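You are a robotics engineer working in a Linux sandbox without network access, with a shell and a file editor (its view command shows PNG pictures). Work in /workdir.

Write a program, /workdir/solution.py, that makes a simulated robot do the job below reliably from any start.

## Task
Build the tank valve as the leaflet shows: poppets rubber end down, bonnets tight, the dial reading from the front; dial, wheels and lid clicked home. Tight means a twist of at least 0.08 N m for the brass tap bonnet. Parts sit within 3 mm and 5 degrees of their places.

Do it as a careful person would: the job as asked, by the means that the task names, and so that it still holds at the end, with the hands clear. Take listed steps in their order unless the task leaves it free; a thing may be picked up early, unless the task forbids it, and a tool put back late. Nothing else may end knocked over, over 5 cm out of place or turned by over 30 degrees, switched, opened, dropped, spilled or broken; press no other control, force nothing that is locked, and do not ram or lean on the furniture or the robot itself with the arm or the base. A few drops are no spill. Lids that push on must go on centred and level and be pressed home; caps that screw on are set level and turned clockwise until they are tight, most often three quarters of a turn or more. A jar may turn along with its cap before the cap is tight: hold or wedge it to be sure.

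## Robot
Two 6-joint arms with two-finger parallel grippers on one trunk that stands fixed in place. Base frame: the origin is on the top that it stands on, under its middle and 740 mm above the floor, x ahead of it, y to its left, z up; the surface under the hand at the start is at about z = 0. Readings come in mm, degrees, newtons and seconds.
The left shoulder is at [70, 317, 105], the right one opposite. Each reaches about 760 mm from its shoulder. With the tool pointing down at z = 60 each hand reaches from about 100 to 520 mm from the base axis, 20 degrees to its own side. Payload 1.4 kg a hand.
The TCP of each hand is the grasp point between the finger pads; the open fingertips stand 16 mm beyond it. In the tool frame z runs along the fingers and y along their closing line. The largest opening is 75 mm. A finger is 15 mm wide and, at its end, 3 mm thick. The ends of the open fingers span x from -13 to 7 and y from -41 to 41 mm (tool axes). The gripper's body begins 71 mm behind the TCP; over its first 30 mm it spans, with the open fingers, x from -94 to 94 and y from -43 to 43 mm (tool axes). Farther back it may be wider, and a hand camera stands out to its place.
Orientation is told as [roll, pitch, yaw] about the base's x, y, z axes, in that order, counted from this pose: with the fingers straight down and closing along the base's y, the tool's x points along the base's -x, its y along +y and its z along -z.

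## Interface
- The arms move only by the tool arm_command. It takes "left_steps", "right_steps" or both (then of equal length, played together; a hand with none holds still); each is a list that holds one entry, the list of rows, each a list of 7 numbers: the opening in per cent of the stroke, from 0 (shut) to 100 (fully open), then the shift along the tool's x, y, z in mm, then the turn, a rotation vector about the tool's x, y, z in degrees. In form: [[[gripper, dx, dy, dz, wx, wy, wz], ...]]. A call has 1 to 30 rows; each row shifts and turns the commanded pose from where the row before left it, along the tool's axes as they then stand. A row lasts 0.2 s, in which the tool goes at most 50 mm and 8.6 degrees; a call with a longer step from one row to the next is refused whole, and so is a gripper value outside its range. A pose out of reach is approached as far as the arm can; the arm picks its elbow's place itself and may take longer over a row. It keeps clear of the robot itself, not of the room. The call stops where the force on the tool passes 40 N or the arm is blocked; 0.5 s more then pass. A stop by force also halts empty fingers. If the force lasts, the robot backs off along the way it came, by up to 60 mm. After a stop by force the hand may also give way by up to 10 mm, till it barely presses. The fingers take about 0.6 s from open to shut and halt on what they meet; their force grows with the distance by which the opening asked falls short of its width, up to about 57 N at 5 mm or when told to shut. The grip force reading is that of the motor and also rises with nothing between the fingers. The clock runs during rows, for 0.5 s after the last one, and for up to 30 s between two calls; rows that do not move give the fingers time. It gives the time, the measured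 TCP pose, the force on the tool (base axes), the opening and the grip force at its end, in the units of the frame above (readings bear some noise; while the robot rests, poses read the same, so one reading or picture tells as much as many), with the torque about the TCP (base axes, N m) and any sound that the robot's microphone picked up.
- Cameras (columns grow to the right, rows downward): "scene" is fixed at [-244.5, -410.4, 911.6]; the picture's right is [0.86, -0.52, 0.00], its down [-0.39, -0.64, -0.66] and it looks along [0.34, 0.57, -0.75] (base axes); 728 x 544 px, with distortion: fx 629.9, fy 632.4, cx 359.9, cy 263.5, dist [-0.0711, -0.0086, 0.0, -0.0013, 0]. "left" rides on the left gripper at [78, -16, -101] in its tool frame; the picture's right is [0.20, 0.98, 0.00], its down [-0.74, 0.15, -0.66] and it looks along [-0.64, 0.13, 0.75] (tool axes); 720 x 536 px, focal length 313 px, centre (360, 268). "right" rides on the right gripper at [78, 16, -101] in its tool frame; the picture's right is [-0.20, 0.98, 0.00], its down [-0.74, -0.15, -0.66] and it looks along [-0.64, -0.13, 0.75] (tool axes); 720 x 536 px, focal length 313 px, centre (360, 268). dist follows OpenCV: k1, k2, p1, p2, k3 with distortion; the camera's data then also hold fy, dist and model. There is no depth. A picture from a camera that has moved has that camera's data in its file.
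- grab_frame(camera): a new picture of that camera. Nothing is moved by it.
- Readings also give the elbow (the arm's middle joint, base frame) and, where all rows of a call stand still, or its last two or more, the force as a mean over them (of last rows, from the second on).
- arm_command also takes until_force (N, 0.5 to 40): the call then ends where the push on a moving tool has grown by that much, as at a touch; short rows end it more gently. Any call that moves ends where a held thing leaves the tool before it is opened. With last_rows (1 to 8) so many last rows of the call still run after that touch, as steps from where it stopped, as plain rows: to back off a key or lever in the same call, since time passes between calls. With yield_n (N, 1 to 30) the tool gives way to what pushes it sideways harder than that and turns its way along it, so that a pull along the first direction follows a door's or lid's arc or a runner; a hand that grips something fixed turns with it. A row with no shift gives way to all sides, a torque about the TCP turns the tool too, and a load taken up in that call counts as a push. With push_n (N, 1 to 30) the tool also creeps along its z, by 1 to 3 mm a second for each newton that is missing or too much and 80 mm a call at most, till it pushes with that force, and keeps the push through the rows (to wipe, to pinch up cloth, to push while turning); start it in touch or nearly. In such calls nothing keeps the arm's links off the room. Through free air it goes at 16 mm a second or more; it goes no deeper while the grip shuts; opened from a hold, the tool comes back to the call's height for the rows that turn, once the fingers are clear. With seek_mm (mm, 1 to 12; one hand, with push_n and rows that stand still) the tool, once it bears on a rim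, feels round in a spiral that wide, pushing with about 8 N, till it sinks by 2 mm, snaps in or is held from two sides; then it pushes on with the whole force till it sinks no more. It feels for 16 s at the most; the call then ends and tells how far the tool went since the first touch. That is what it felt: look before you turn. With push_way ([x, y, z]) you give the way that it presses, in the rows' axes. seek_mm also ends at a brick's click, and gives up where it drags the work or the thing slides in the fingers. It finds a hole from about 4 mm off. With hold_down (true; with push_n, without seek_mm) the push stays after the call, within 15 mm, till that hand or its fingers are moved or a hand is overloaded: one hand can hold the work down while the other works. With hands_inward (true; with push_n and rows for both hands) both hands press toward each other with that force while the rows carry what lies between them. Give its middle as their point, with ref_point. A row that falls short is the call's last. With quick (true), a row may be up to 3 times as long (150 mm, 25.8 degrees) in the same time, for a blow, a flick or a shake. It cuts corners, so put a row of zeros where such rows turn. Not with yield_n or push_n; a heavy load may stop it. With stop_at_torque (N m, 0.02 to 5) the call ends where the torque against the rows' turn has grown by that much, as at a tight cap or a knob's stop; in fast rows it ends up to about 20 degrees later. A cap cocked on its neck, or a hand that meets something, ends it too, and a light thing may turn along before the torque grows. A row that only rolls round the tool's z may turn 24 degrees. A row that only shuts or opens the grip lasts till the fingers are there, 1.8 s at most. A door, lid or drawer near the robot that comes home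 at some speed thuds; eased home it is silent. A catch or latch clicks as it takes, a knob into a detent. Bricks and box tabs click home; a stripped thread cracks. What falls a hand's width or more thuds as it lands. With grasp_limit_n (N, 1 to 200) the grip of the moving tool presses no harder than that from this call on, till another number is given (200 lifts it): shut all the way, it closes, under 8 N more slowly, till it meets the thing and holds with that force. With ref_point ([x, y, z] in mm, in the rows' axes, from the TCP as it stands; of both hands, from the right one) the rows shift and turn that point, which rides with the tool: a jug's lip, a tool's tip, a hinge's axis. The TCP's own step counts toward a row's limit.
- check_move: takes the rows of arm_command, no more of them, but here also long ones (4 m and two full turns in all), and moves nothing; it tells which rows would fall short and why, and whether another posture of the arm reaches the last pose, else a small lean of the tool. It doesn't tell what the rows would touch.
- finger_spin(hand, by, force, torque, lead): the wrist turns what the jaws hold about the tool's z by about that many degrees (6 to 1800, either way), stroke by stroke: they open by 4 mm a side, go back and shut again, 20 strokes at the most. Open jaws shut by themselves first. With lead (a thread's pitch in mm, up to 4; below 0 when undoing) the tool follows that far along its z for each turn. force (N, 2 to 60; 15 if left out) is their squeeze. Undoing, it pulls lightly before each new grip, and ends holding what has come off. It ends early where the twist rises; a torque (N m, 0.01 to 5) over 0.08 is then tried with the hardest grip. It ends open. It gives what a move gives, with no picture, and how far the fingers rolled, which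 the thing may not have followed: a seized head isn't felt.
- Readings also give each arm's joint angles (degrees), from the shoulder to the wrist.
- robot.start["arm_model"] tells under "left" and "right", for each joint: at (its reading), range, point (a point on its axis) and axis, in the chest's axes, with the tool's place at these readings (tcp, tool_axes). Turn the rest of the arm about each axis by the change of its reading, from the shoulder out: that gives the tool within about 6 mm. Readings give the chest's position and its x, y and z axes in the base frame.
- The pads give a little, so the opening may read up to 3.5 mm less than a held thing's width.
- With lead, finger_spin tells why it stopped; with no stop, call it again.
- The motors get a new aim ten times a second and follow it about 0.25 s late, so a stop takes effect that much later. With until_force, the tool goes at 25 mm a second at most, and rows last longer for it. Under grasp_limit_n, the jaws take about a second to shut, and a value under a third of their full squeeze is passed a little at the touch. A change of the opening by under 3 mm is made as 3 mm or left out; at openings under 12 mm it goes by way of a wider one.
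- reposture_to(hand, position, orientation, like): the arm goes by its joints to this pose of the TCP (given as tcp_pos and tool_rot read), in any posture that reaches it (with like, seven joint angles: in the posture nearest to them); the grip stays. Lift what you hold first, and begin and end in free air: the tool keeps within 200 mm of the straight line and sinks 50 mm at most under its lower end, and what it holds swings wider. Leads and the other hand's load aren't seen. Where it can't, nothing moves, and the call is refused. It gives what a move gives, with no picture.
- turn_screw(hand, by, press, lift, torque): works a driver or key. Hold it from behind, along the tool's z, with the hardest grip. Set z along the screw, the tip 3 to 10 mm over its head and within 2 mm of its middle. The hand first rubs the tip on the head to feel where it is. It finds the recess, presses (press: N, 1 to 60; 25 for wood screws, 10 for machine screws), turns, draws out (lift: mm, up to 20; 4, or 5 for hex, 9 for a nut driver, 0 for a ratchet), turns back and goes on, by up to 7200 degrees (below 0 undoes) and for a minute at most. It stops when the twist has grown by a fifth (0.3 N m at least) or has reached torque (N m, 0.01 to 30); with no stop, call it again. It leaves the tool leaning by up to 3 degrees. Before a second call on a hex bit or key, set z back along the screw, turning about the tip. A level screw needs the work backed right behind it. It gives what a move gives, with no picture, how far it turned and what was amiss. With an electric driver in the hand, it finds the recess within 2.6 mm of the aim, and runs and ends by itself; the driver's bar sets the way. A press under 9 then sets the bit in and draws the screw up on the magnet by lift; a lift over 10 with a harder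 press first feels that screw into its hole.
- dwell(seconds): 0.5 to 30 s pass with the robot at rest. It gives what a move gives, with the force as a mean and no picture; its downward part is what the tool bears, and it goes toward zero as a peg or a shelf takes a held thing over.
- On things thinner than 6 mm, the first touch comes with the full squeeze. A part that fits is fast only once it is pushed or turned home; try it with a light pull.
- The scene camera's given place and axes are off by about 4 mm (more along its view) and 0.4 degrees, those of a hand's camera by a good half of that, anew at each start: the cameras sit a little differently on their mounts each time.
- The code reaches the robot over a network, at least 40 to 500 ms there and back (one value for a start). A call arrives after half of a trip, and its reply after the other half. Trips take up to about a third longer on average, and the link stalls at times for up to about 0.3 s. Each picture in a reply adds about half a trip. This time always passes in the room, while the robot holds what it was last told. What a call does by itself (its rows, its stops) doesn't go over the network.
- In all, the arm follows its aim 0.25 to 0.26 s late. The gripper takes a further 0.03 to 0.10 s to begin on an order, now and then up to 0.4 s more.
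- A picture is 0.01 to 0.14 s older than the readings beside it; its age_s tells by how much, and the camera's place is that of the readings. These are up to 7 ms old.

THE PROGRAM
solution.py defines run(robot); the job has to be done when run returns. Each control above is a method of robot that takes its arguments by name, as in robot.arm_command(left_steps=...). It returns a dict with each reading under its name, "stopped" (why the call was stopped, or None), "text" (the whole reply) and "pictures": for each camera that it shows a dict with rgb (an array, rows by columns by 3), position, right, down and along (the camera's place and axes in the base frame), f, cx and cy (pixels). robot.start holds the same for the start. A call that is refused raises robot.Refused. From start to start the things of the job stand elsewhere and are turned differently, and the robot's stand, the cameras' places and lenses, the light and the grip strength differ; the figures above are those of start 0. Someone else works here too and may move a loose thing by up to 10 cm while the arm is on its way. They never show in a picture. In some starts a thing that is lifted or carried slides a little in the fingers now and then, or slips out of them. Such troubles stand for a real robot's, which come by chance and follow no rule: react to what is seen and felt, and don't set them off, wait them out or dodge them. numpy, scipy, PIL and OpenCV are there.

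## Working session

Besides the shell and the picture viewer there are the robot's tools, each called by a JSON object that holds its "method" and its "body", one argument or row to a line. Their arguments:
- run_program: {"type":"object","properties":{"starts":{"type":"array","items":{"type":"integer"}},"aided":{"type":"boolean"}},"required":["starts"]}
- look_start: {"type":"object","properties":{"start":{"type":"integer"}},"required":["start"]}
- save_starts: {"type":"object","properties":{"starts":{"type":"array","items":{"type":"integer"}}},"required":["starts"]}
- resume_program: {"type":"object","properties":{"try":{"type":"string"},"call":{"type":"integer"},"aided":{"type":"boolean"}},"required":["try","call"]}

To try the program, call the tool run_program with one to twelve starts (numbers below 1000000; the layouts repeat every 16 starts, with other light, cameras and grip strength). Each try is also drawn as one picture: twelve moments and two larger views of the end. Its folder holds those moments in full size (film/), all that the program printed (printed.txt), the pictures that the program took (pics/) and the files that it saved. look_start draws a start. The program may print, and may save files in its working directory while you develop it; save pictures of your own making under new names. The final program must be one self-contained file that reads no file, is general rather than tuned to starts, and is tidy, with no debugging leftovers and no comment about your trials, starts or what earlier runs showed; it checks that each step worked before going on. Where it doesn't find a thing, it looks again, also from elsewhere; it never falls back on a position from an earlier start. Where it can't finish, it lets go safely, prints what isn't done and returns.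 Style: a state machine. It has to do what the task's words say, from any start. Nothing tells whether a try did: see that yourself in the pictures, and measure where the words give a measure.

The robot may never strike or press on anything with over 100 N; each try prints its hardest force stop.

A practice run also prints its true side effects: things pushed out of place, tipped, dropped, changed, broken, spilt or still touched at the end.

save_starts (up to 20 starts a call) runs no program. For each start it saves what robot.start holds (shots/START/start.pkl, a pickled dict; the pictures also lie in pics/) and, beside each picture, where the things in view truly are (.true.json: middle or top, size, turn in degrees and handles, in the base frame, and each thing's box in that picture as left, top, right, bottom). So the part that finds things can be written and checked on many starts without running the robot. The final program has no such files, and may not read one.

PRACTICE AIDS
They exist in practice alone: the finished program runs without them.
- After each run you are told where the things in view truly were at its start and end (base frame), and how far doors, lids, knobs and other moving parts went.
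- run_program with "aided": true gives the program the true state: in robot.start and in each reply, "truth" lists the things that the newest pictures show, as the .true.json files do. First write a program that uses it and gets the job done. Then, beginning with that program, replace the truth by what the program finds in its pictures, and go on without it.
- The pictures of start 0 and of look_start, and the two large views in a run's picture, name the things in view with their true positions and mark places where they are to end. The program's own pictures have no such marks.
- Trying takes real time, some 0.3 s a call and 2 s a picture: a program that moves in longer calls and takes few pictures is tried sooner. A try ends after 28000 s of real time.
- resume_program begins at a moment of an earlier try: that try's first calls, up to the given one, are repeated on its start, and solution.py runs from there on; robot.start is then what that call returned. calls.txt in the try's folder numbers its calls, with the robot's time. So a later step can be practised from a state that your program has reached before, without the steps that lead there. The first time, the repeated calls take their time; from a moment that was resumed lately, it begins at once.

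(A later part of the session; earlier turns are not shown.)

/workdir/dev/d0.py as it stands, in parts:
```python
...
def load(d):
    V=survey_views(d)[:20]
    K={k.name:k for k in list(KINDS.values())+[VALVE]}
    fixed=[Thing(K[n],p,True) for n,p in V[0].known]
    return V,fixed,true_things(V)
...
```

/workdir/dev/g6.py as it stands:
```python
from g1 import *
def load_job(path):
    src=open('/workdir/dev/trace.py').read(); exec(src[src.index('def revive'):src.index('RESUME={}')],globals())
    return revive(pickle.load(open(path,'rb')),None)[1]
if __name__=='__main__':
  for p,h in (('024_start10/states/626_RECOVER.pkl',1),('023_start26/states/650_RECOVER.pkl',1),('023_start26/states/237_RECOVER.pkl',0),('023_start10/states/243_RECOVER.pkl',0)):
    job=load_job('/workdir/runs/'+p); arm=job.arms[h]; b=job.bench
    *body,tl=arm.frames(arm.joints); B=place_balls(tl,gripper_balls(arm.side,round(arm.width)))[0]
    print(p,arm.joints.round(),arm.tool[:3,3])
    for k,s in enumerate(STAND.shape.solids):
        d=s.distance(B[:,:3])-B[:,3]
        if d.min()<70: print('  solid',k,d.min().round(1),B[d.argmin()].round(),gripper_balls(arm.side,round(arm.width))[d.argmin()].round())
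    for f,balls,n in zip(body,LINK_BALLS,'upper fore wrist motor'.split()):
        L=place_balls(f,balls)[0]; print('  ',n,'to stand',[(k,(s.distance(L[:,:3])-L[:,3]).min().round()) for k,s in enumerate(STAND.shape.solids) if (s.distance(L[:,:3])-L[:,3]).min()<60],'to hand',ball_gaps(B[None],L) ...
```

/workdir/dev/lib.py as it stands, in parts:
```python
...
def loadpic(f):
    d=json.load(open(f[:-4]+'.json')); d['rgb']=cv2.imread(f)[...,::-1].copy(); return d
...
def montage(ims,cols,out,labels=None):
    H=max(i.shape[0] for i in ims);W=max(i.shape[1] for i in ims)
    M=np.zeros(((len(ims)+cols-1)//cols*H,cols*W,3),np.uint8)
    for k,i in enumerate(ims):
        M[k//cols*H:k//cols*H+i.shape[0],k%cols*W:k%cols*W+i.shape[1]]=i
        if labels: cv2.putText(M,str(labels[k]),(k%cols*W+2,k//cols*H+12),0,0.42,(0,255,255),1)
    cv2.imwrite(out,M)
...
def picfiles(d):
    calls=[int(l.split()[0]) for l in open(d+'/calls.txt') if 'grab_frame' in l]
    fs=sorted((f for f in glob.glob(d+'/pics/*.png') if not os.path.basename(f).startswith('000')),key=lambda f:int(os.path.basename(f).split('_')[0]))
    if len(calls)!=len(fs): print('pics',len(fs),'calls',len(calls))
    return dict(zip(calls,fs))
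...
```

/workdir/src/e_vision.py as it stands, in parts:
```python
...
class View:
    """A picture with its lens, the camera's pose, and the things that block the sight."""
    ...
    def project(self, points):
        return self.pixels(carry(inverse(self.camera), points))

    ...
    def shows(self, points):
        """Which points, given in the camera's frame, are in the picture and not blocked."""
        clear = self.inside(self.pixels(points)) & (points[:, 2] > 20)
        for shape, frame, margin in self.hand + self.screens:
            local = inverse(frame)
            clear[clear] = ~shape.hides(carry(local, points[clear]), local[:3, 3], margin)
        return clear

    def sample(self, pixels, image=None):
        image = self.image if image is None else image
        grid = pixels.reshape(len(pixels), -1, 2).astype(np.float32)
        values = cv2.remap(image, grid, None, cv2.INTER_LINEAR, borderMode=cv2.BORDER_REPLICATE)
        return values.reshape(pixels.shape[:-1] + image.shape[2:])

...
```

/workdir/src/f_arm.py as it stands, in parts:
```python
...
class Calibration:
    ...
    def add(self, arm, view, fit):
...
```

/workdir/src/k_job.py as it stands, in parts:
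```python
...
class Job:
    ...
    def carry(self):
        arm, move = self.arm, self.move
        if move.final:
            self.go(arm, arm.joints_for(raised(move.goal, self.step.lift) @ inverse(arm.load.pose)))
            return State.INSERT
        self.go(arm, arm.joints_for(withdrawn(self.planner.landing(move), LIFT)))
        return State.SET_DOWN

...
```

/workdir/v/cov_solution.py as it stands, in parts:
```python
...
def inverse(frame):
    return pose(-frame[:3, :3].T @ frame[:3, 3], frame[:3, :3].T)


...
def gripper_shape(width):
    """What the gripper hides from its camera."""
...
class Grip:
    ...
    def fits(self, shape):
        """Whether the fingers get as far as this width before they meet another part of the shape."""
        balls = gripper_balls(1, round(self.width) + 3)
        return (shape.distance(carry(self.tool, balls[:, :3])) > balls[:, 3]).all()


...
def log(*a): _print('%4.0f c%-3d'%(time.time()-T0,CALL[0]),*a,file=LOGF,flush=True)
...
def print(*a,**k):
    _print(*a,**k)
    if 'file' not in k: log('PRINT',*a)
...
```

```bash
cd /workdir; cat src/d_parts.py
```

```text
# --------------------------------------------------------------------------------------
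# The valve and its parts. A part's frame has its origin under its middle as it stands.
# The valve's x points from its front to its back, its y to the left.
# --------------------------------------------------------------------------------------

TANK_TOP, WELL_TOP, TAP_TOP, HOUSING_HEIGHT = 40.0, 73.0, 77.0, 76.0
WELL = (-22.0, 0.0)
LEFT_TAP, RIGHT_TAP = (14.0, 27.0), (14.0, -27.0)
WALL_MIDDLE = 66.7      # of the housing, from its centre
POPPET_HOLES, POPPET_HOLE_FLOOR = (-20.0, 20.0), 10.0
ROUGH = 30.0            # the cost of a grip that will only do for moving a part about on the bench


@dataclass(eq=False)
class Grip:
    spot: np.ndarray    # the tool's axes at the middle of the pinch, in the part's frame
    bite: float         # how far the fingertips reach beyond the spot
    width: float
    cost: float

    @property
    def tool(self):
        return self.spot @ pose((0, 0, self.bite - FINGERTIP))

    def fits(self, shape):
        """Whether the fingers get as far as this width before they meet another part of the shape."""
        balls = gripper_balls(1, round(self.width) + 3)
        return (shape.distance(carry(self.tool, balls[:, :3])) > balls[:, 3]).all()


def pinches(spot, width, yaws=(0, 90, 180, 270), bites=(4.0,), lean=60, cost=0.0, roll=0, step=7.5, least=0):
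    """Grips at a spot, turned about the part's z and tilted about their closing line, by least to lean."""
    tilts = [tilt for tilt in np.arange(-lean, lean + 1, step) if abs(tilt) >= least]
    return [Grip(pose(spot, rot_x(roll) @ rot_z(yaw) @ rot_y(tilt) @ DOWNWARD), bite, width,
                 cost + 3 * rank + min(abs(tilt), 60) ** 2 / 400)
            for yaw in yaws for tilt in tilts for rank, bite in enumerate(bites)]


def end_to_end(length):
    """Grips along the axis of a part that lies on its side."""
    return pinches((0, 0, length / 2), length, (0, 180), (3,), 180, ROUGH, roll=90, step=15)


def lying(shape, rotation):
    """The pose of a turned shape that touches the bench, with its middle over the origin."""
    x, y, _ = rotation @ shape.middle
    return pose((-x, -y, -(shape.corners @ rotation[2]).min()), rotation)


ON_SIDE, UPSIDE_DOWN = rot_y(90), rot_y(180)


@dataclass(eq=False)
class Kind:
    name: str
    paint: str
    shape: Shape
    period: float = 360.0       # its outline repeats after this turn about its z; 0 if it is round
    grips: list = field(default_factory=list)
    tumbles: tuple = ()         # how else than upright it can lie on the bench
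    squeeze: float = 57.0
    two_ended: bool = False     # whether it is the same upside down

    def __post_init__(self):
        self.rests = [np.eye(4)] + [lying(self.shape, rotation) for rotation in self.tumbles]
        self.grips = [grip for grip in self.grips if grip.fits(self.shape)]
        self.end_over_end = pose(UP * 2 * self.shape.middle[2], UPSIDE_DOWN)
        self.turns = np.array([flat(0, 0, 0, yaw) for yaw in np.arange(0, 360, self.period or 15)])
        if self.two_ended:
            self.turns = np.vstack([self.turns, self.turns @ self.end_over_end])

    def lowest(self, placed):
        """The height of its lowest point at a pose."""
        return carry(placed, self.shape.corners)[:, 2].min()


@dataclass(eq=False)
class Thing:
    kind: Kind
    pose: np.ndarray
    seated: bool = False
    doubt: float = 0.0      # how far it may be from that pose

    @property
    def middle(self):
        return carry(self.pose, self.kind.shape.middle)

    @property
    def upright(self):
        return self.pose[2, 2] > 0.85

    @property
    def turns(self):
        """The changes of its frame that make no difference. An upright dial shows which way it faces."""
        return self.kind.turns[:1] if self.kind is DIAL and self.upright else self.kind.turns


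VALVE = Kind("valve", "red", Shape(
    [bar(100.6, 1.7, 19.6, drawn="low high"), bar(100.5, 19.6, 36.75, top=95.9, drawn="high"),
     bar(88, 30, TANK_TOP, drawn=""), box(-50, 50, -50, 50, TANK_TOP, 44.8, drawn="low high"),
     Solid(square(50, 44.8), square(47.5, 48), drawn="high"),
     bar(44, 48, 61), bar(16.9, 61, WELL_TOP, *WELL)]
    + [bar(12.4, 61, TAP_TOP, *tap) for tap in (LEFT_TAP, RIGHT_TAP)]
    + [box(25, 42, y - 6, y + 6, 63, 75, drawn="") for _, y in (LEFT_TAP, RIGHT_TAP)]
    + [bar(4.1, 48, 51.2, x, y, drawn="high") for x in (-39, 39) for y in (-39, 39)]
    + [box(-14, 14, -124, 124, 0, 4, drawn="")]
    + [bar(*size, 0, y, drawn="") for y in (-113, 113) for size in ((8, 4, 5.5), (5.5, 5.5, 10))],
    [closed(circle(10.1, WELL_TOP, *WELL))]
    + [closed(circle(8.1, TAP_TOP, *tap)) for tap in (LEFT_TAP, RIGHT_TAP)]))

LEAFLET = Kind("leaflet", "white", Shape(
    [Solid(rectangle(-96, 96, -210, 210, 0), rectangle(38, 40, -210, 210, 265), drawn="")],
    [closed(np.array([(-96, -210, 0), (-96, 210, 0), (38, 210, 265), (38, -210, 265)], float))]
    + [np.array([(-96, y, 0), (96, y, 0)], float) for y in (-210, 210)]))

STAND = Kind("robot's stand", "black", Shape(
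    [bar(60, 0, 110), bar(32, 110, 560), bar(120, 560, 760, 20)]
    + [solid for y in (-300, 300) for solid in (box(26, 100, y - 101, y + 101, 0, 6), bar(45, 6, 125, 65, y))]))

BLOCK = Kind("drilled block", "brown", Shape(
    [box(-39.8, 39.8, -25.85, 25.85, 0.2, 21.85)], [closed(circle(7, 21.85, x)) for x in POPPET_HOLES]), 180)

POPPET = Kind("poppet", "steel", Shape(
    [bar(5.85, 0.5, 2, drawn="low", paint="black"), bar(5.9, 2, 26.75, paint="mirror"),
     bar(5.9, 26.75, 27.65, top=5, drawn="high")]),
    0, pinches((0, 0, 22), 12, bites=(4, 1), lean=150) + pinches((0, 0, 25), 12, bites=(4, 1), lean=150, cost=2)
    + pinches((0, 0, 6), 12, bites=(4, 1), lean=180, cost=8) + end_to_end(28), (ON_SIDE, UPSIDE_DOWN), 20)

BONNET = Kind("bonnet", "brass", Shape(
    [bar(7.8, 0.7, 6.65, drawn="low sides"),
     Solid(ring(12.6, 6.65, corners=6, phase=30), ring(12.6, 18.2, corners=6, phase=30)),
     bar(10.1, 18.2, 21, drawn="high"), bar(4.6, 21, 30.6, drawn="low sides", paint="mirror"),
     bar(4.6, 30.6, 31.7, top=3.8, drawn="high", paint="steel")]),
    60, pinches((0, 0, 13.5), 22, range(30, 360, 60)) + pinches((0, 0, 13), 25, (0, 180), (4, 1), 180, 10)
    + end_to_end(32), (ON_SIDE,))

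ROTOR = Kind("rotor", "black", Shape(
    [bar(9.15, 0.1, 0.95, top=10, drawn="low"), bar(10, 0.95, 19.05), bar(10, 19.05, 19.9, top=9.15, drawn="high"),
     bar(3, 0, 20, drawn="low high", paint="gleam")]),
    0, pinches((0, 0, 15), 20, bites=(4, 1), lean=120) + end_to_end(20), (ON_SIDE,), 20, two_ended=True)

DIAL = Kind("dial", "black", Shape(
    [bar(17.7, 0.1, 13.4, drawn="low sides"), bar(17.7, 13.4, 14.9, top=16.2, drawn="high"),
     bar(16, 14, 14.95, drawn="", paint="white")], [closed(circle(10.2, 0.1))]),
    0, pinches((0, 0, 9), 36, range(0, 360, 15), (4, 1)) + pinches((0, 0, 9), 36, (0, 180), (4, 1), 150)
    + pinches((0, 0, 4), 36, (0, 180), (5, 3), 180, 4) + end_to_end(15), (ON_SIDE, UPSIDE_DOWN))

WHEEL_SHAPE = Shape(
    [bar(15.75, 5.8, 14.3, drawn=""), bar(15.75, 14.3, 15.8, top=14.4, drawn=""), bar(9.2, 0.2, 5.8)],
    [closed(fluted(radius, z, 1.15, 15)) for radius, z in ((17, 5.8), (17, 14.3), (15.6, 15.85))]
    + [closed(circle(5.05, 0.2))])
RED_WHEEL, GREEN_WHEEL = (
    Kind(colour + " wheel", colour, WHEEL_SHAPE, 30, pinches((0, 0, 11), 33, bites=(4, 1), lean=150)
         + pinches((0, 0, 6), 33, (0, 180), (5, 3), 180, 6) + end_to_end(16), (ON_SIDE, UPSIDE_DOWN))
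    for colour in ("red", "green"))


def housing_shape(outer=68.3, inner=65.3, top=75.3, floor=2.7, hole=50.6, slot=15.65, sill=37.3):
    solids = []
    for frame in (flat(0, 0), flat(0, 0, 0, 180)):
        solids += [solid.moved(frame) for solid in (
            box(inner, outer, -outer, outer, 0, top, ""), box(-slot, slot, inner, outer, 0, sill, ""),
            box(-outer, -slot, inner, outer, 0, top, ""), box(slot, outer, inner, outer, 0, top, ""),
            box(hole, inner, -inner, inner, 0, floor, ""), box(-inner, inner, hole, inner, 0, floor, ""))]
    lines = [closed(square(*loop)) for loop in ((outer, 0), (inner, floor), (hole, floor), (hole, 0))]
    for half, bottom in ((outer, 0), (inner, floor)):
        rim = [(-half, top), (-slot, top), (-slot, sill), (slot, sill), (slot, top), (half, top)]
        for side in (-half, half):
            lines += [np.array([(x, side, z) for x, z in leg]) for leg in zip(rim, rim[1:])]
            lines += [np.array([(side, -half, top), (side, half, top)])]
            lines += [np.array([(x, side, bottom), (x, side, top)]) for x in (-half, half)]
    return Shape(solids, lines)


HOUSING = Kind("housing", "yellow", housing_shape(), 180, [
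    grip for side in (-WALL_MIDDLE, WALL_MIDDLE) for grip in
    pinches((side, 0, 60), 3, (90, 270), (8,))
    + [grip for x in (-38, 38) for grip in pinches((x, side, 60), 3, (0, 180), (8,), cost=4)]
    + [grip for y in (-30, -15, 15, 30) for grip in pinches((side, y, 66), 3, (90, 270), (6,), 67.5, ROUGH)]
    + [grip for y in (-30, -22, -15, 15, 22, 30)
       for grip in pinches((side, y, 70), 3, (90, 270), (4,), 72.5, ROUGH + 10, step=2.5, least=65)]])


def stub_shape(faces=(-16.25, -13, -9.5, -6.2), half=19.9, web=15, top=37.7, end=15.25):
    """A plate with a groove round it, and a tube that points along x."""
    axis = pose((0, 0, 20), rot_y(90))
    solids = [box(*faces[:2], -half, half, 0, top, ""), box(*faces[1:3], -web, web, 4, top, ""),
              box(*faces[2:], -half, half, 0, top, ""), bar(12.8, faces[3], end, drawn="high sides").moved(axis),
              box(faces[3], 5.8, -3, 3, 0, 7.6)]
    side = [(faces[0], half), (faces[1], half), (faces[1], web), (faces[2], web), (faces[2], half), (faces[3], half)]
    rim = closed(np.array([(x, y, top) for x, y in side] + [(x, -y, top) for x, y in side[::-1]]))
    lines = [rim[i:i + 2] for i in range(len(rim) - 1)]
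    lines += [np.array([(x, y, 0), (x, y, top)]) for x in faces for y in (-half, half)]
    lines += [np.array([(x, -half, 0), (x, half, 0)]) for x in faces[::3]]
    return Shape(solids, lines + [carry(axis, closed(circle(9.7, x))) for x in (faces[0], end)])


STUB = Kind("hose stub", "black", stub_shape(), 360,
            pinches((-11.2, 0, 33), 40, (0, 180), (4, 2), 120) + pinches((-11.2, 0, 19), 40, (0, 180), (5, 2), 180, 6)
            + pinches((-0.5, 0, 30), 31.5, (90, 270), (5,), cost=3) + pinches((4, 0, 20), 26, (0, 180), (5,), 180, 5)
            + pinches((-0.5, 0, 22), 31.5, (90, 270), (4,), 180, 6)
            + pinches((-11.2, 0, 19), 38, (0, 180), (0, -8), 180, 8, roll=90)
            + [grip for roll in (-32, 32) for grip in pinches((8, 0, 20), 26, (0, 180), cost=ROUGH, roll=roll, step=5)]
            + [grip for roll in (-40, -35, 35, 40)
               for grip in pinches((10.5, 0, 20), 26, (0, 180), (3,), 55, ROUGH + 10, roll, step=2.5, least=42)],
            (ON_SIDE @ rot_z(180), ON_SIDE @ rot_z(71.7), ON_SIDE @ rot_z(-71.7), rot_y(167.3), ON_SIDE))

LID = Kind("lid", "yellow", Shape(
    [box(-68.2, 68.2, -68.2, 68.2, 6, 10.4, "high", "clear"), box(-64, 64, -64, 64, 0, 6, "", "clear"),
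     bar(18.1, 9, 26.9, drawn="")]
    + [box(63.3, 68, -68, 68, 9, 10.3, "", "steel").moved(flat(0, 0, 0, yaw)) for yaw in range(0, 360, 90)],
    [closed(line) for line in (square(63.05, 10.4), fluted(19, 9.3, 0.75, 15), fluted(19, 24.85, 0.75, 15),
                               fluted(17, 27, 0.75, 15))]),
    90, pinches((0, 0, 20), 37, range(0, 360, 30), (5, 2)))

LOOSE_THINGS = {HOUSING: 1, LID: 1, BLOCK: 1, DIAL: 1, RED_WHEEL: 1, GREEN_WHEEL: 1,
                BONNET: 2, STUB: 2, ROTOR: 1, POPPET: 2}


@dataclass(eq=False)
class Step:
    """One part's way into its place. Heights are those of the part's origin over the bench."""
    title: str
    kind: Kind
    place: tuple        # in the valve's frame
    clear: float        # from this height it goes straight down
    mouth: float        # here it meets what it goes into
    release: float      # down to here the fingers lead it
    home: float
    base: Kind = VALVE  # what it is lined up with
    yaw: float = 0.0
    press: float = 0.0  # the force that clicks it home
    slack: float = 2.0  # it may be let go so much too high

    @property
    def lift(self):
        return self.clear - self.release

    def goals(self, base):
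        """The poses in which the part may be let go, given the pose of the base."""
        turns = self.kind.turns[:1] if self.kind is DIAL else self.kind.turns
        return self.seat(base, self.release) @ turns[turns[:, 2, 2] > 0]

    def seat(self, base, height, like=None):
        """A pose straight over the place, given the pose of the base; as far as may be, turned like another."""
        seat = base @ flat(*self.place, height - TANK_TOP * (self.base is HOUSING), self.yaw)
        if like is None or self.kind is DIAL:
            return seat
        yaw = yaw_of(inverse(seat) @ like)
        return seat @ flat(0, 0, 0, yaw - wrap(yaw, self.kind.period) if self.kind.period >= 90 else yaw)


HOUSING_TOP = TANK_TOP + HOUSING_HEIGHT
SIDES = (("left", LEFT_TAP, 1), ("right", RIGHT_TAP, -1))
LEAFLET_STEPS = (
    [Step(name + " poppet", POPPET, tap, 100, TAP_TOP, 62, 62) for name, tap, _ in SIDES]
    + [Step(name + " bonnet", BONNET, tap, 110, 90, TAP_TOP, 72) for name, tap, _ in SIDES]
    + [Step("rotor", ROTOR, WELL, 103, WELL_TOP, 65, 61.7),
       Step("dial", DIAL, WELL, 108, 82, 75.5, 74.3, press=30, slack=1),
       Step("red wheel", RED_WHEEL, LEFT_TAP, 122, 104, 95, 93, press=30, slack=1),
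       Step("green wheel", GREEN_WHEEL, RIGHT_TAP, 122, 104, 95, 93, press=30, slack=1),
       Step("housing", HOUSING, (0, 0), 122, 48, TANK_TOP, TANK_TOP)]
    + [Step(name + " hose stub", STUB, (0, sign * (WALL_MIDDLE + 11.25)), 132, HOUSING_TOP, 89, 78,
            HOUSING, 90 * sign, slack=7) for name, _, sign in SIDES]
    + [Step("lid", LID, (0, 0), 134, HOUSING_TOP, 111, 109.3, HOUSING, press=30, slack=1)])
```

```bash
cd /workdir; cat dev/ins.py | head -40; python3 - <<'E'
import glob,re,collections
R=collections.defaultdict(list)
for d in sorted(glob.glob('runs/0[2-4]*_start*')):
    if int(d[5:8])<25 or int(d[5:8]) in (26,28,30,33,34,36) or '038_start216' in d: continue
    try: L=open(d+'/log.txt').read().split('\n')
    except: continue
    cur=None
    for l in L:
        m=re.search(r'MOVE (.*?) (left|right) cost ([\d.]+) .*tilt (\d+)/(\d+) w ([\d.]+) bite [\d.-]+ (final|RELAY)',l)
        if m:
            cur=dict(t=m.group(1).split()[-1],lean=int(m.group(5)),final=m.group(7)=='final',n=0,out=None,d=d[5:],ins=False); 
            if cur['final']: R[cur['t']].append(cur)
        if cur is None: continue
        if l.endswith(' INSERT'): cur['ins']=True
        if cur['ins'] and cur['out'] is None:
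            if "'until_force': 10}" in l: cur['n']+=1
            if l.endswith(' RELEASE'): cur['out']='ok'
            if 'PRINT Setback' in l: cur['out']=l.split('Setback: ')[1].split()[-3:]
        elif cur['out']=='ok' and 'PRINT Setback' in l: cur['out']=['after']+l.split('Setback: ')[1].split()[-4:]
for t,A in R.items():
    for lo,hi in ((0,25),(26,40),(41,47),(48,90)):
        B=[a for a in A if a['ins'] and lo<=a['lean']<=hi]
        if B: print(t,lo,hi,len(B),'attempts',sorted(collections.Counter(a['n'] for a in B).items()),collections.Counter(' '.join(a['out']) for a in B if a['out'] not in('ok',None)).most_common())
E
```

```text
import re,sys,glob,numpy as np
rows=[];tot={}
for f in sorted(sum([glob.glob('/workdir/runs/%s_start*/log.txt'%r) for r in sys.argv[1:]],[])):
    L=open(f).read().split('\n'); step=None; seat=None; pend=None; ins=False
    for l in L:
        m=re.search(r'MOVE (.*) (left|right) cost .* tilt (\d+)/(\d+) w (\S+)',l)
        if m: step=m.group(1); tilt=int(m.group(4)); w=m.group(5)
        if l.endswith(' INSERT'): n=0; k=(step.split()[-1],tilt>30); tot.setdefault(k,[0,0]); tot[k][0]+=1
        m=re.search(r'over seat \[(.*)\]',l)
        if m:
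            seat=np.array(m.group(1).split(),float)
            if pend: print(*pend,'-> %5.1f %5.1f'%(np.hypot(*seat[:2]),seat[2])); pend=None
        if 'seek_mm' in l:
            n+=1; tot[k][1]+=n==1
            pend=(f.split('/')[-2],l.split()[1],step.ljust(15),'tilt %2d'%tilt,'try',n,'off %.1f z %.1f'%(np.hypot(*seat[:2]),seat[2]),re.search(r'first touch: (\[.*?\])',l).group(1) if 'first touch: [' in l else '', (l.split('stopped')[1][22:60] if 'stopped' in l else ''))
print(tot)
poppet 0 25 213 attempts [(1, 173), (2, 37), (3, 3)] []
poppet 26 40 3 attempts [(1, 1), (2, 1), (3, 1)] []
poppet 48 90 2 attempts [(1, 1), (2, 1)] []
bonnet 0 25 103 attempts [(1, 103)] [('after bonnet to its place', 1)]
bonnet 26 40 9 attempts [(1, 9)] []
bonnet 41 47 66 attempts [(1, 55), (2, 9), (3, 1), (4, 1)] []
bonnet 48 90 46 attempts [(1, 33), (2, 5), (4, 4), (5, 4)] [('not go in', 7)]
rotor 0 25 106 attempts [(1, 105), (2, 1)] [('in the fingers', 1)]
rotor 26 40 2 attempts [(1, 2)] []
dial 0 25 107 attempts [(1, 105), (2, 2)] []
wheel 0 25 198 attempts [(0, 1), (1, 194), (2, 3)] [('reach that pose', 1)]
wheel 26 40 17 attempts [(1, 16), (5, 1)] []
housing 0 25 108 attempts [(0, 1), (1, 107)] [('in the fingers', 1)]
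stub 0 25 197 attempts [(1, 192), (2, 4), (10, 1)] [('not go in', 1)]
stub 26 40 16 attempts [(1, 16)] []
stub 41 47 2 attempts [(1, 2)] []
lid 0 25 77 attempts [(0, 1), (1, 75), (2, 1)] [('in the fingers', 1), ('reach that pose', 1)]
lid 26 40 32 attempts [(1, 32)] []
```

```bash
cd /workdir; ls v | head -50
```

```text
a.png
b.png
c.png
cov_solution.py
d.png
k_BONNET.png
k_DIAL.png
k_GREEN_WHEEL.png
k_LID.png
k_RED_WHEEL.png
k_STUB.png
leaf.png
resume.py
scene0.png
scene1.png
scene2.png
scene3.png
```

View /workdir/v/leaf.png

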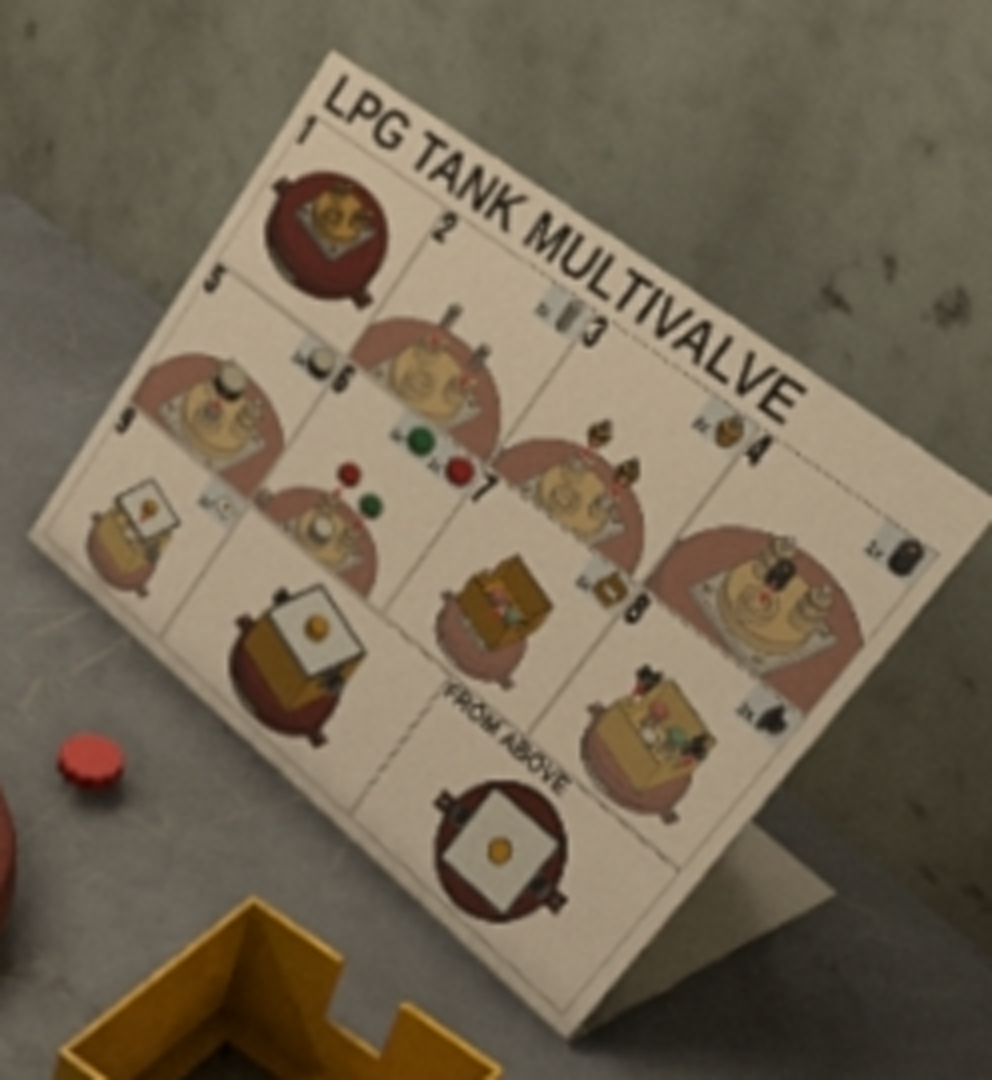

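```bash
cd /workdir; cat > dev/lf1.py <<'E'
from g6 import *
D={}
for d in sorted(glob.glob('/workdir/runs/04[01]_start*')+glob.glob('/workdir/runs/038_start22*')): D.setdefault(int(d.split('start')[1])%16,d)
def one(k):
    d=D[k]; F=pickle.load(open(d+'/fits.pkl','rb')); leaf=[p for n,p,s in F['things'] if n=='leaflet'][0]; P=picfiles(d)
    u,w=np.meshgrid(np.linspace(210,-210,360),np.linspace(1,0,254))
    pts=carry(leaf,np.stack([-96+134*w,u,265*w],-1)); best=(0,None); seen=set()
    spot=pts[95:150:6,90:180:8].reshape(-1,3)
    for x in F['fits']:
        if x['call'] in seen or x['call'] not in P: continue
        seen.add(x['call']); local=carry(inverse(x['camera']),spot)
        if local[:,2].min()<50: continue
        pic=json.load(open(P[x['call']][:-4]+'.json')); pic['rgb']=np.zeros((536,720,3),np.uint8)[:, :, :]
        px=local[:,:2]/local[:,2:]*pic['f']+(pic['cx'],pic['cy']); area=cv2.contourArea(cv2.convexHull(px.astype(np.float32)))
        if area>best[0] and (px>5).all() and (px<(715,530)).all():
            v=View(loadpic(P[x['call']])); v.camera=x['camera']
            if x['h']!='scene': v.hand=[(gripper_shape(round(x['width'])),inverse(x['mount']),1.5)]
            s=v.sample(v.project(spot)[:,None])[:,0].mean(1)
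            if v.shows(local).all() and np.median(s)>100 and (x['h']!='scene' or best[1] is None): best=(area,v)
    if best[1] is None: return np.zeros((254,360,3),np.uint8)
    v=best[1]; return np.clip(v.sample(v.project(pts)),0,255).astype(np.uint8)[...,::-1].copy()
if __name__=='__main__':
    with Pool(2) as p: ims=p.map(one,sorted(D))
    montage(ims,4,'/workdir/v/a.png',sorted(D))
E
cd dev; OMP_NUM_THREADS=1 python3 lf1.py
```

```text
(no output)
```

View /workdir/v/a.png

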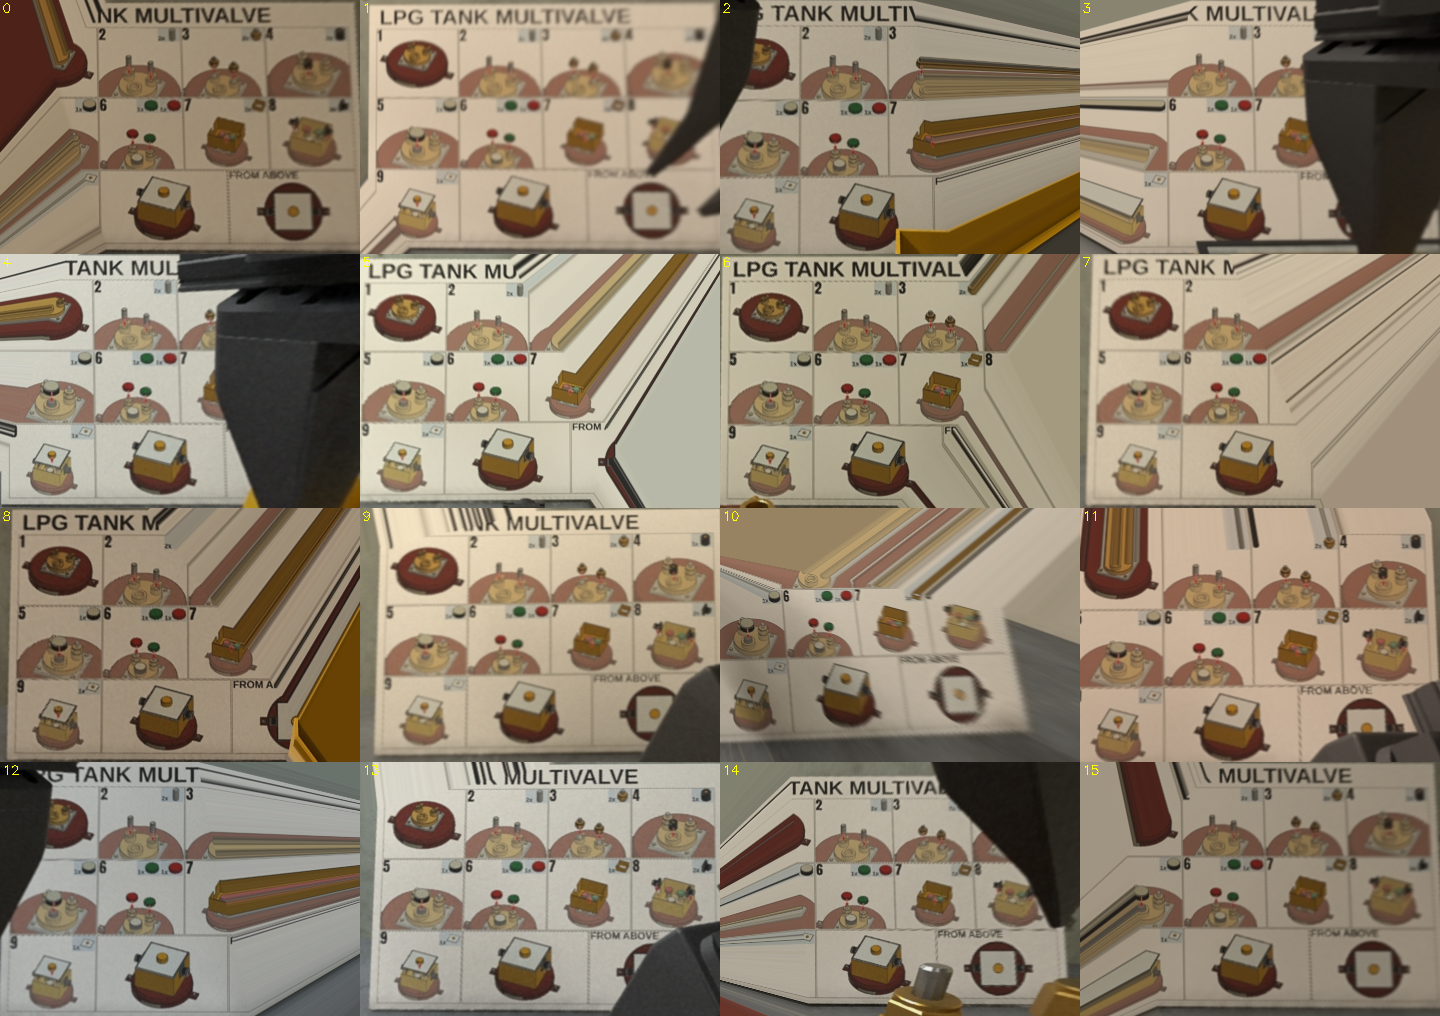

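```bash
cd /workdir; for f in dev/g[2-9].py dev/g1[0-8].py; do echo "== $f: $(sed -n 2,4p $f | tr '\n' ' ' | cut -c1-230)"; done; grep -il "crack" runs/0[34]*/log.txt | head; grep -l "not felt" runs/0[2-4]*/log.txt | tr '\n' ' '; echo; grep -oh "heard: [a-z, ]*" runs/04*/log.txt | sed 's/ stopped.*//' | sort | uniq -c | sort -rn | head
```

```text
== dev/g2.py: from g1 import * def go(a):     name,seed=a; rng=np.random.default_rng(seed); st=int(rng.choice([s for s in range(16) if s!=10])); b=setup(st); P=Planner(b) 
== dev/g3.py: b=setup(10); P=Planner(b) print([ (g.width,round(heading(g.tool[:3,1])),round(angle_between(g.tool[:3,2],-UP))) for g in STUB.grips if g.cost>=ROUGH][::6]) def pk(t): return [(arm.name,int(np.isfinite(p).sum()),float(p.min().round
== dev/g4.py: b=setup(10); P=Planner(b) for t in b.things: print(t.kind.name,to_step(t.pose).round()) for t in b.find(STUB): 
== dev/g5.py: b=setup(10); P=Planner(b); out=[] for step in LEAFLET_STEPS[:8]: do_step(b,P,step,out) m=P.rescue(LEAFLET_STEPS[8],LEAFLET_STEPS[9:]); m.thing.pose=m.goal 
== dev/g6.py: def load_job(path):     src=open('/workdir/dev/trace.py').read(); exec(src[src.index('def revive'):src.index('RESUME={}')],globals())     return revive(pickle.load(open(path,'rb')),None)[1] 
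== dev/g7.py: import glob,time for p in sorted(glob.glob('/workdir/runs/025_start15[23]/states/*INSERT.pkl')):     job=load_job(p); arm=job.arm; b=job.bench; m=job.move 
== dev/g8.py: import glob p=sys.argv[1] job=load_job('/workdir/runs/'+p); b=job.bench; P=job.planner 
== dev/g9.py: def go(a):     st,seed=a; b=setup(st); P=Planner(b); out=[]; rng=np.random.default_rng(seed*100+st)     sh=rng.normal(0,2.5,2) 
== dev/g10.py: job=load_job('/workdir/runs/'+sys.argv[1]); b=job.bench; P=job.planner; out=[] t=b.find(job.step.kind)[0] for a in b.arms: print(a.offsets.round(1),to_step(a.stand).round(1), P.picks(a,t).min()) 
== dev/g11.py: def rep(arm,j,w,tag):     *body,tl=[f for f in links(arm.side,j)]; hb=gripper_balls(arm.side,round(w)); B=place_balls(tl,hb)[0]     d=STAND.shape.distance(B[:,:3])-B[:,3]; i=d.argmin() 
== dev/g12.py: st,seed=int(sys.argv[1]),int(sys.argv[2]); name=sys.argv[3] b=setup(st); P=Planner(b); out=[]; rng=np.random.default_rng(seed*100+st) sh=rng.normal(0,2.5,2) 
== dev/g13.py: from g6 import * CAL='/workdir/dev/cals.pkl' if not os.path.exists(CAL): 
== dev/g14.py: from g13 import * def margin(arm,tools,lift):     """how much farther (mm, outward) the thing could stand""" 
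== dev/g15.py: def study(b,t,cands,lift=45,R=8):     n=len(cands); cands=[(k,g) for k,g in cands if g.fits(t.kind.shape)]; print(len(cands),'of',n,'fit')     for arm in b.arms: 
== dev/g16.py: import g15,g14 g15.upright_enough=lambda tools:(tools[:,2,2]<-.2) for k in (8,31): 
== dev/g17.py: for k in (31,35):   b=make(10,k); print('== cal',k, C[k][0]); P=Planner(b); out=[]   for step in LEAFLET_STEPS[:8]: 
== dev/g18.py: for k in (31,35,3):   b=make(10,k); print('== cal',k, C[k][0]); P=Planner(b); out=[]; b.arms=b.arms   for step in LEAFLET_STEPS[:8]: 
runs/031_start184/log.txt runs/031_start189/log.txt runs/032_start199/log.txt 
     80 heard: snap
      2 heard: thud
```

```bash
cd /workdir; ls; ls src dev | head -120; wc -l src/*.py solution.py; diff -rq src bak/src_039
```

```text
__pycache__
bak
dev
log.txt
pics
runs
shots
solution.py
src
start0
v
dev:
aided.py
ba0.pkl
ba0.py
ba1.pkl
ba1.py
ba2.pkl
ba2.py
ba3.pkl
ba3.py
ba4.pkl
ba4.py
ba5.py
ba6.pkl
ba6.py
brief.sh
build.sh
c1.py
c2.py
c3.py
c4.py
cals.pkl
cast.pkl
cast1.py
cast2.py
cast3.py
cast4.py
cast5.py
ck1.pkl
ck1.py
ck2.pkl
ck2.py
ck3.pkl
ck3.py
ck4.pkl
ck4.py
ck5.py
ck6.py
d0.py
d1.py
d10.py
d11.py
d12.py
d13.py
d14.py
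d15.py
d16.py
d2.py
d3.py
d4.py
d5.py
d6.py
d7.py
d8.py
d9.py
dial1.py
dr.py
drop_exp.py
e.py
e1.py
e2.py
e3.py
e4.py
e5.py
e6.py
ed.py
err1.py
err2.py
err3.py
err4.py
exp1.py
f1.py
f2.py
f3.pkl
f3.py
fv1.py
fv2.py
fv3.py
fv4.py
g1.py
g10.py
g11.py
g12.py
g13.py
g14.py
g15.py
g16.py
g17.py
g18.py
g2.py
g3.py
g4.py
g5.py
g6.py
g7.py
g8.py
g9.py
hyp.pkl
ih.py
ih2.py
ih3.py
inject.py
inject2.py
ins.py
job0.py
k1.py
kin0.py
l1.py
l2.py
lag0.py
lag1.py
lag2.py
lay.py
layouts.pkl
lf1.py
lib.py
lk1.py
lug.py
mklay.py
mont.py
   152 src/a_geometry.py
   155 src/b_shapes.py
   137 src/c_robot.py
   267 src/d_parts.py
   184 src/e_vision.py
   255 src/f_arm.py
   244 src/g_bench.py
   179 src/h_find.py
   300 src/h_spot.py
   232 src/i_plan.py
    62 src/j_search.py
   485 src/k_job.py
  2804 solution.py
  5456 total
```

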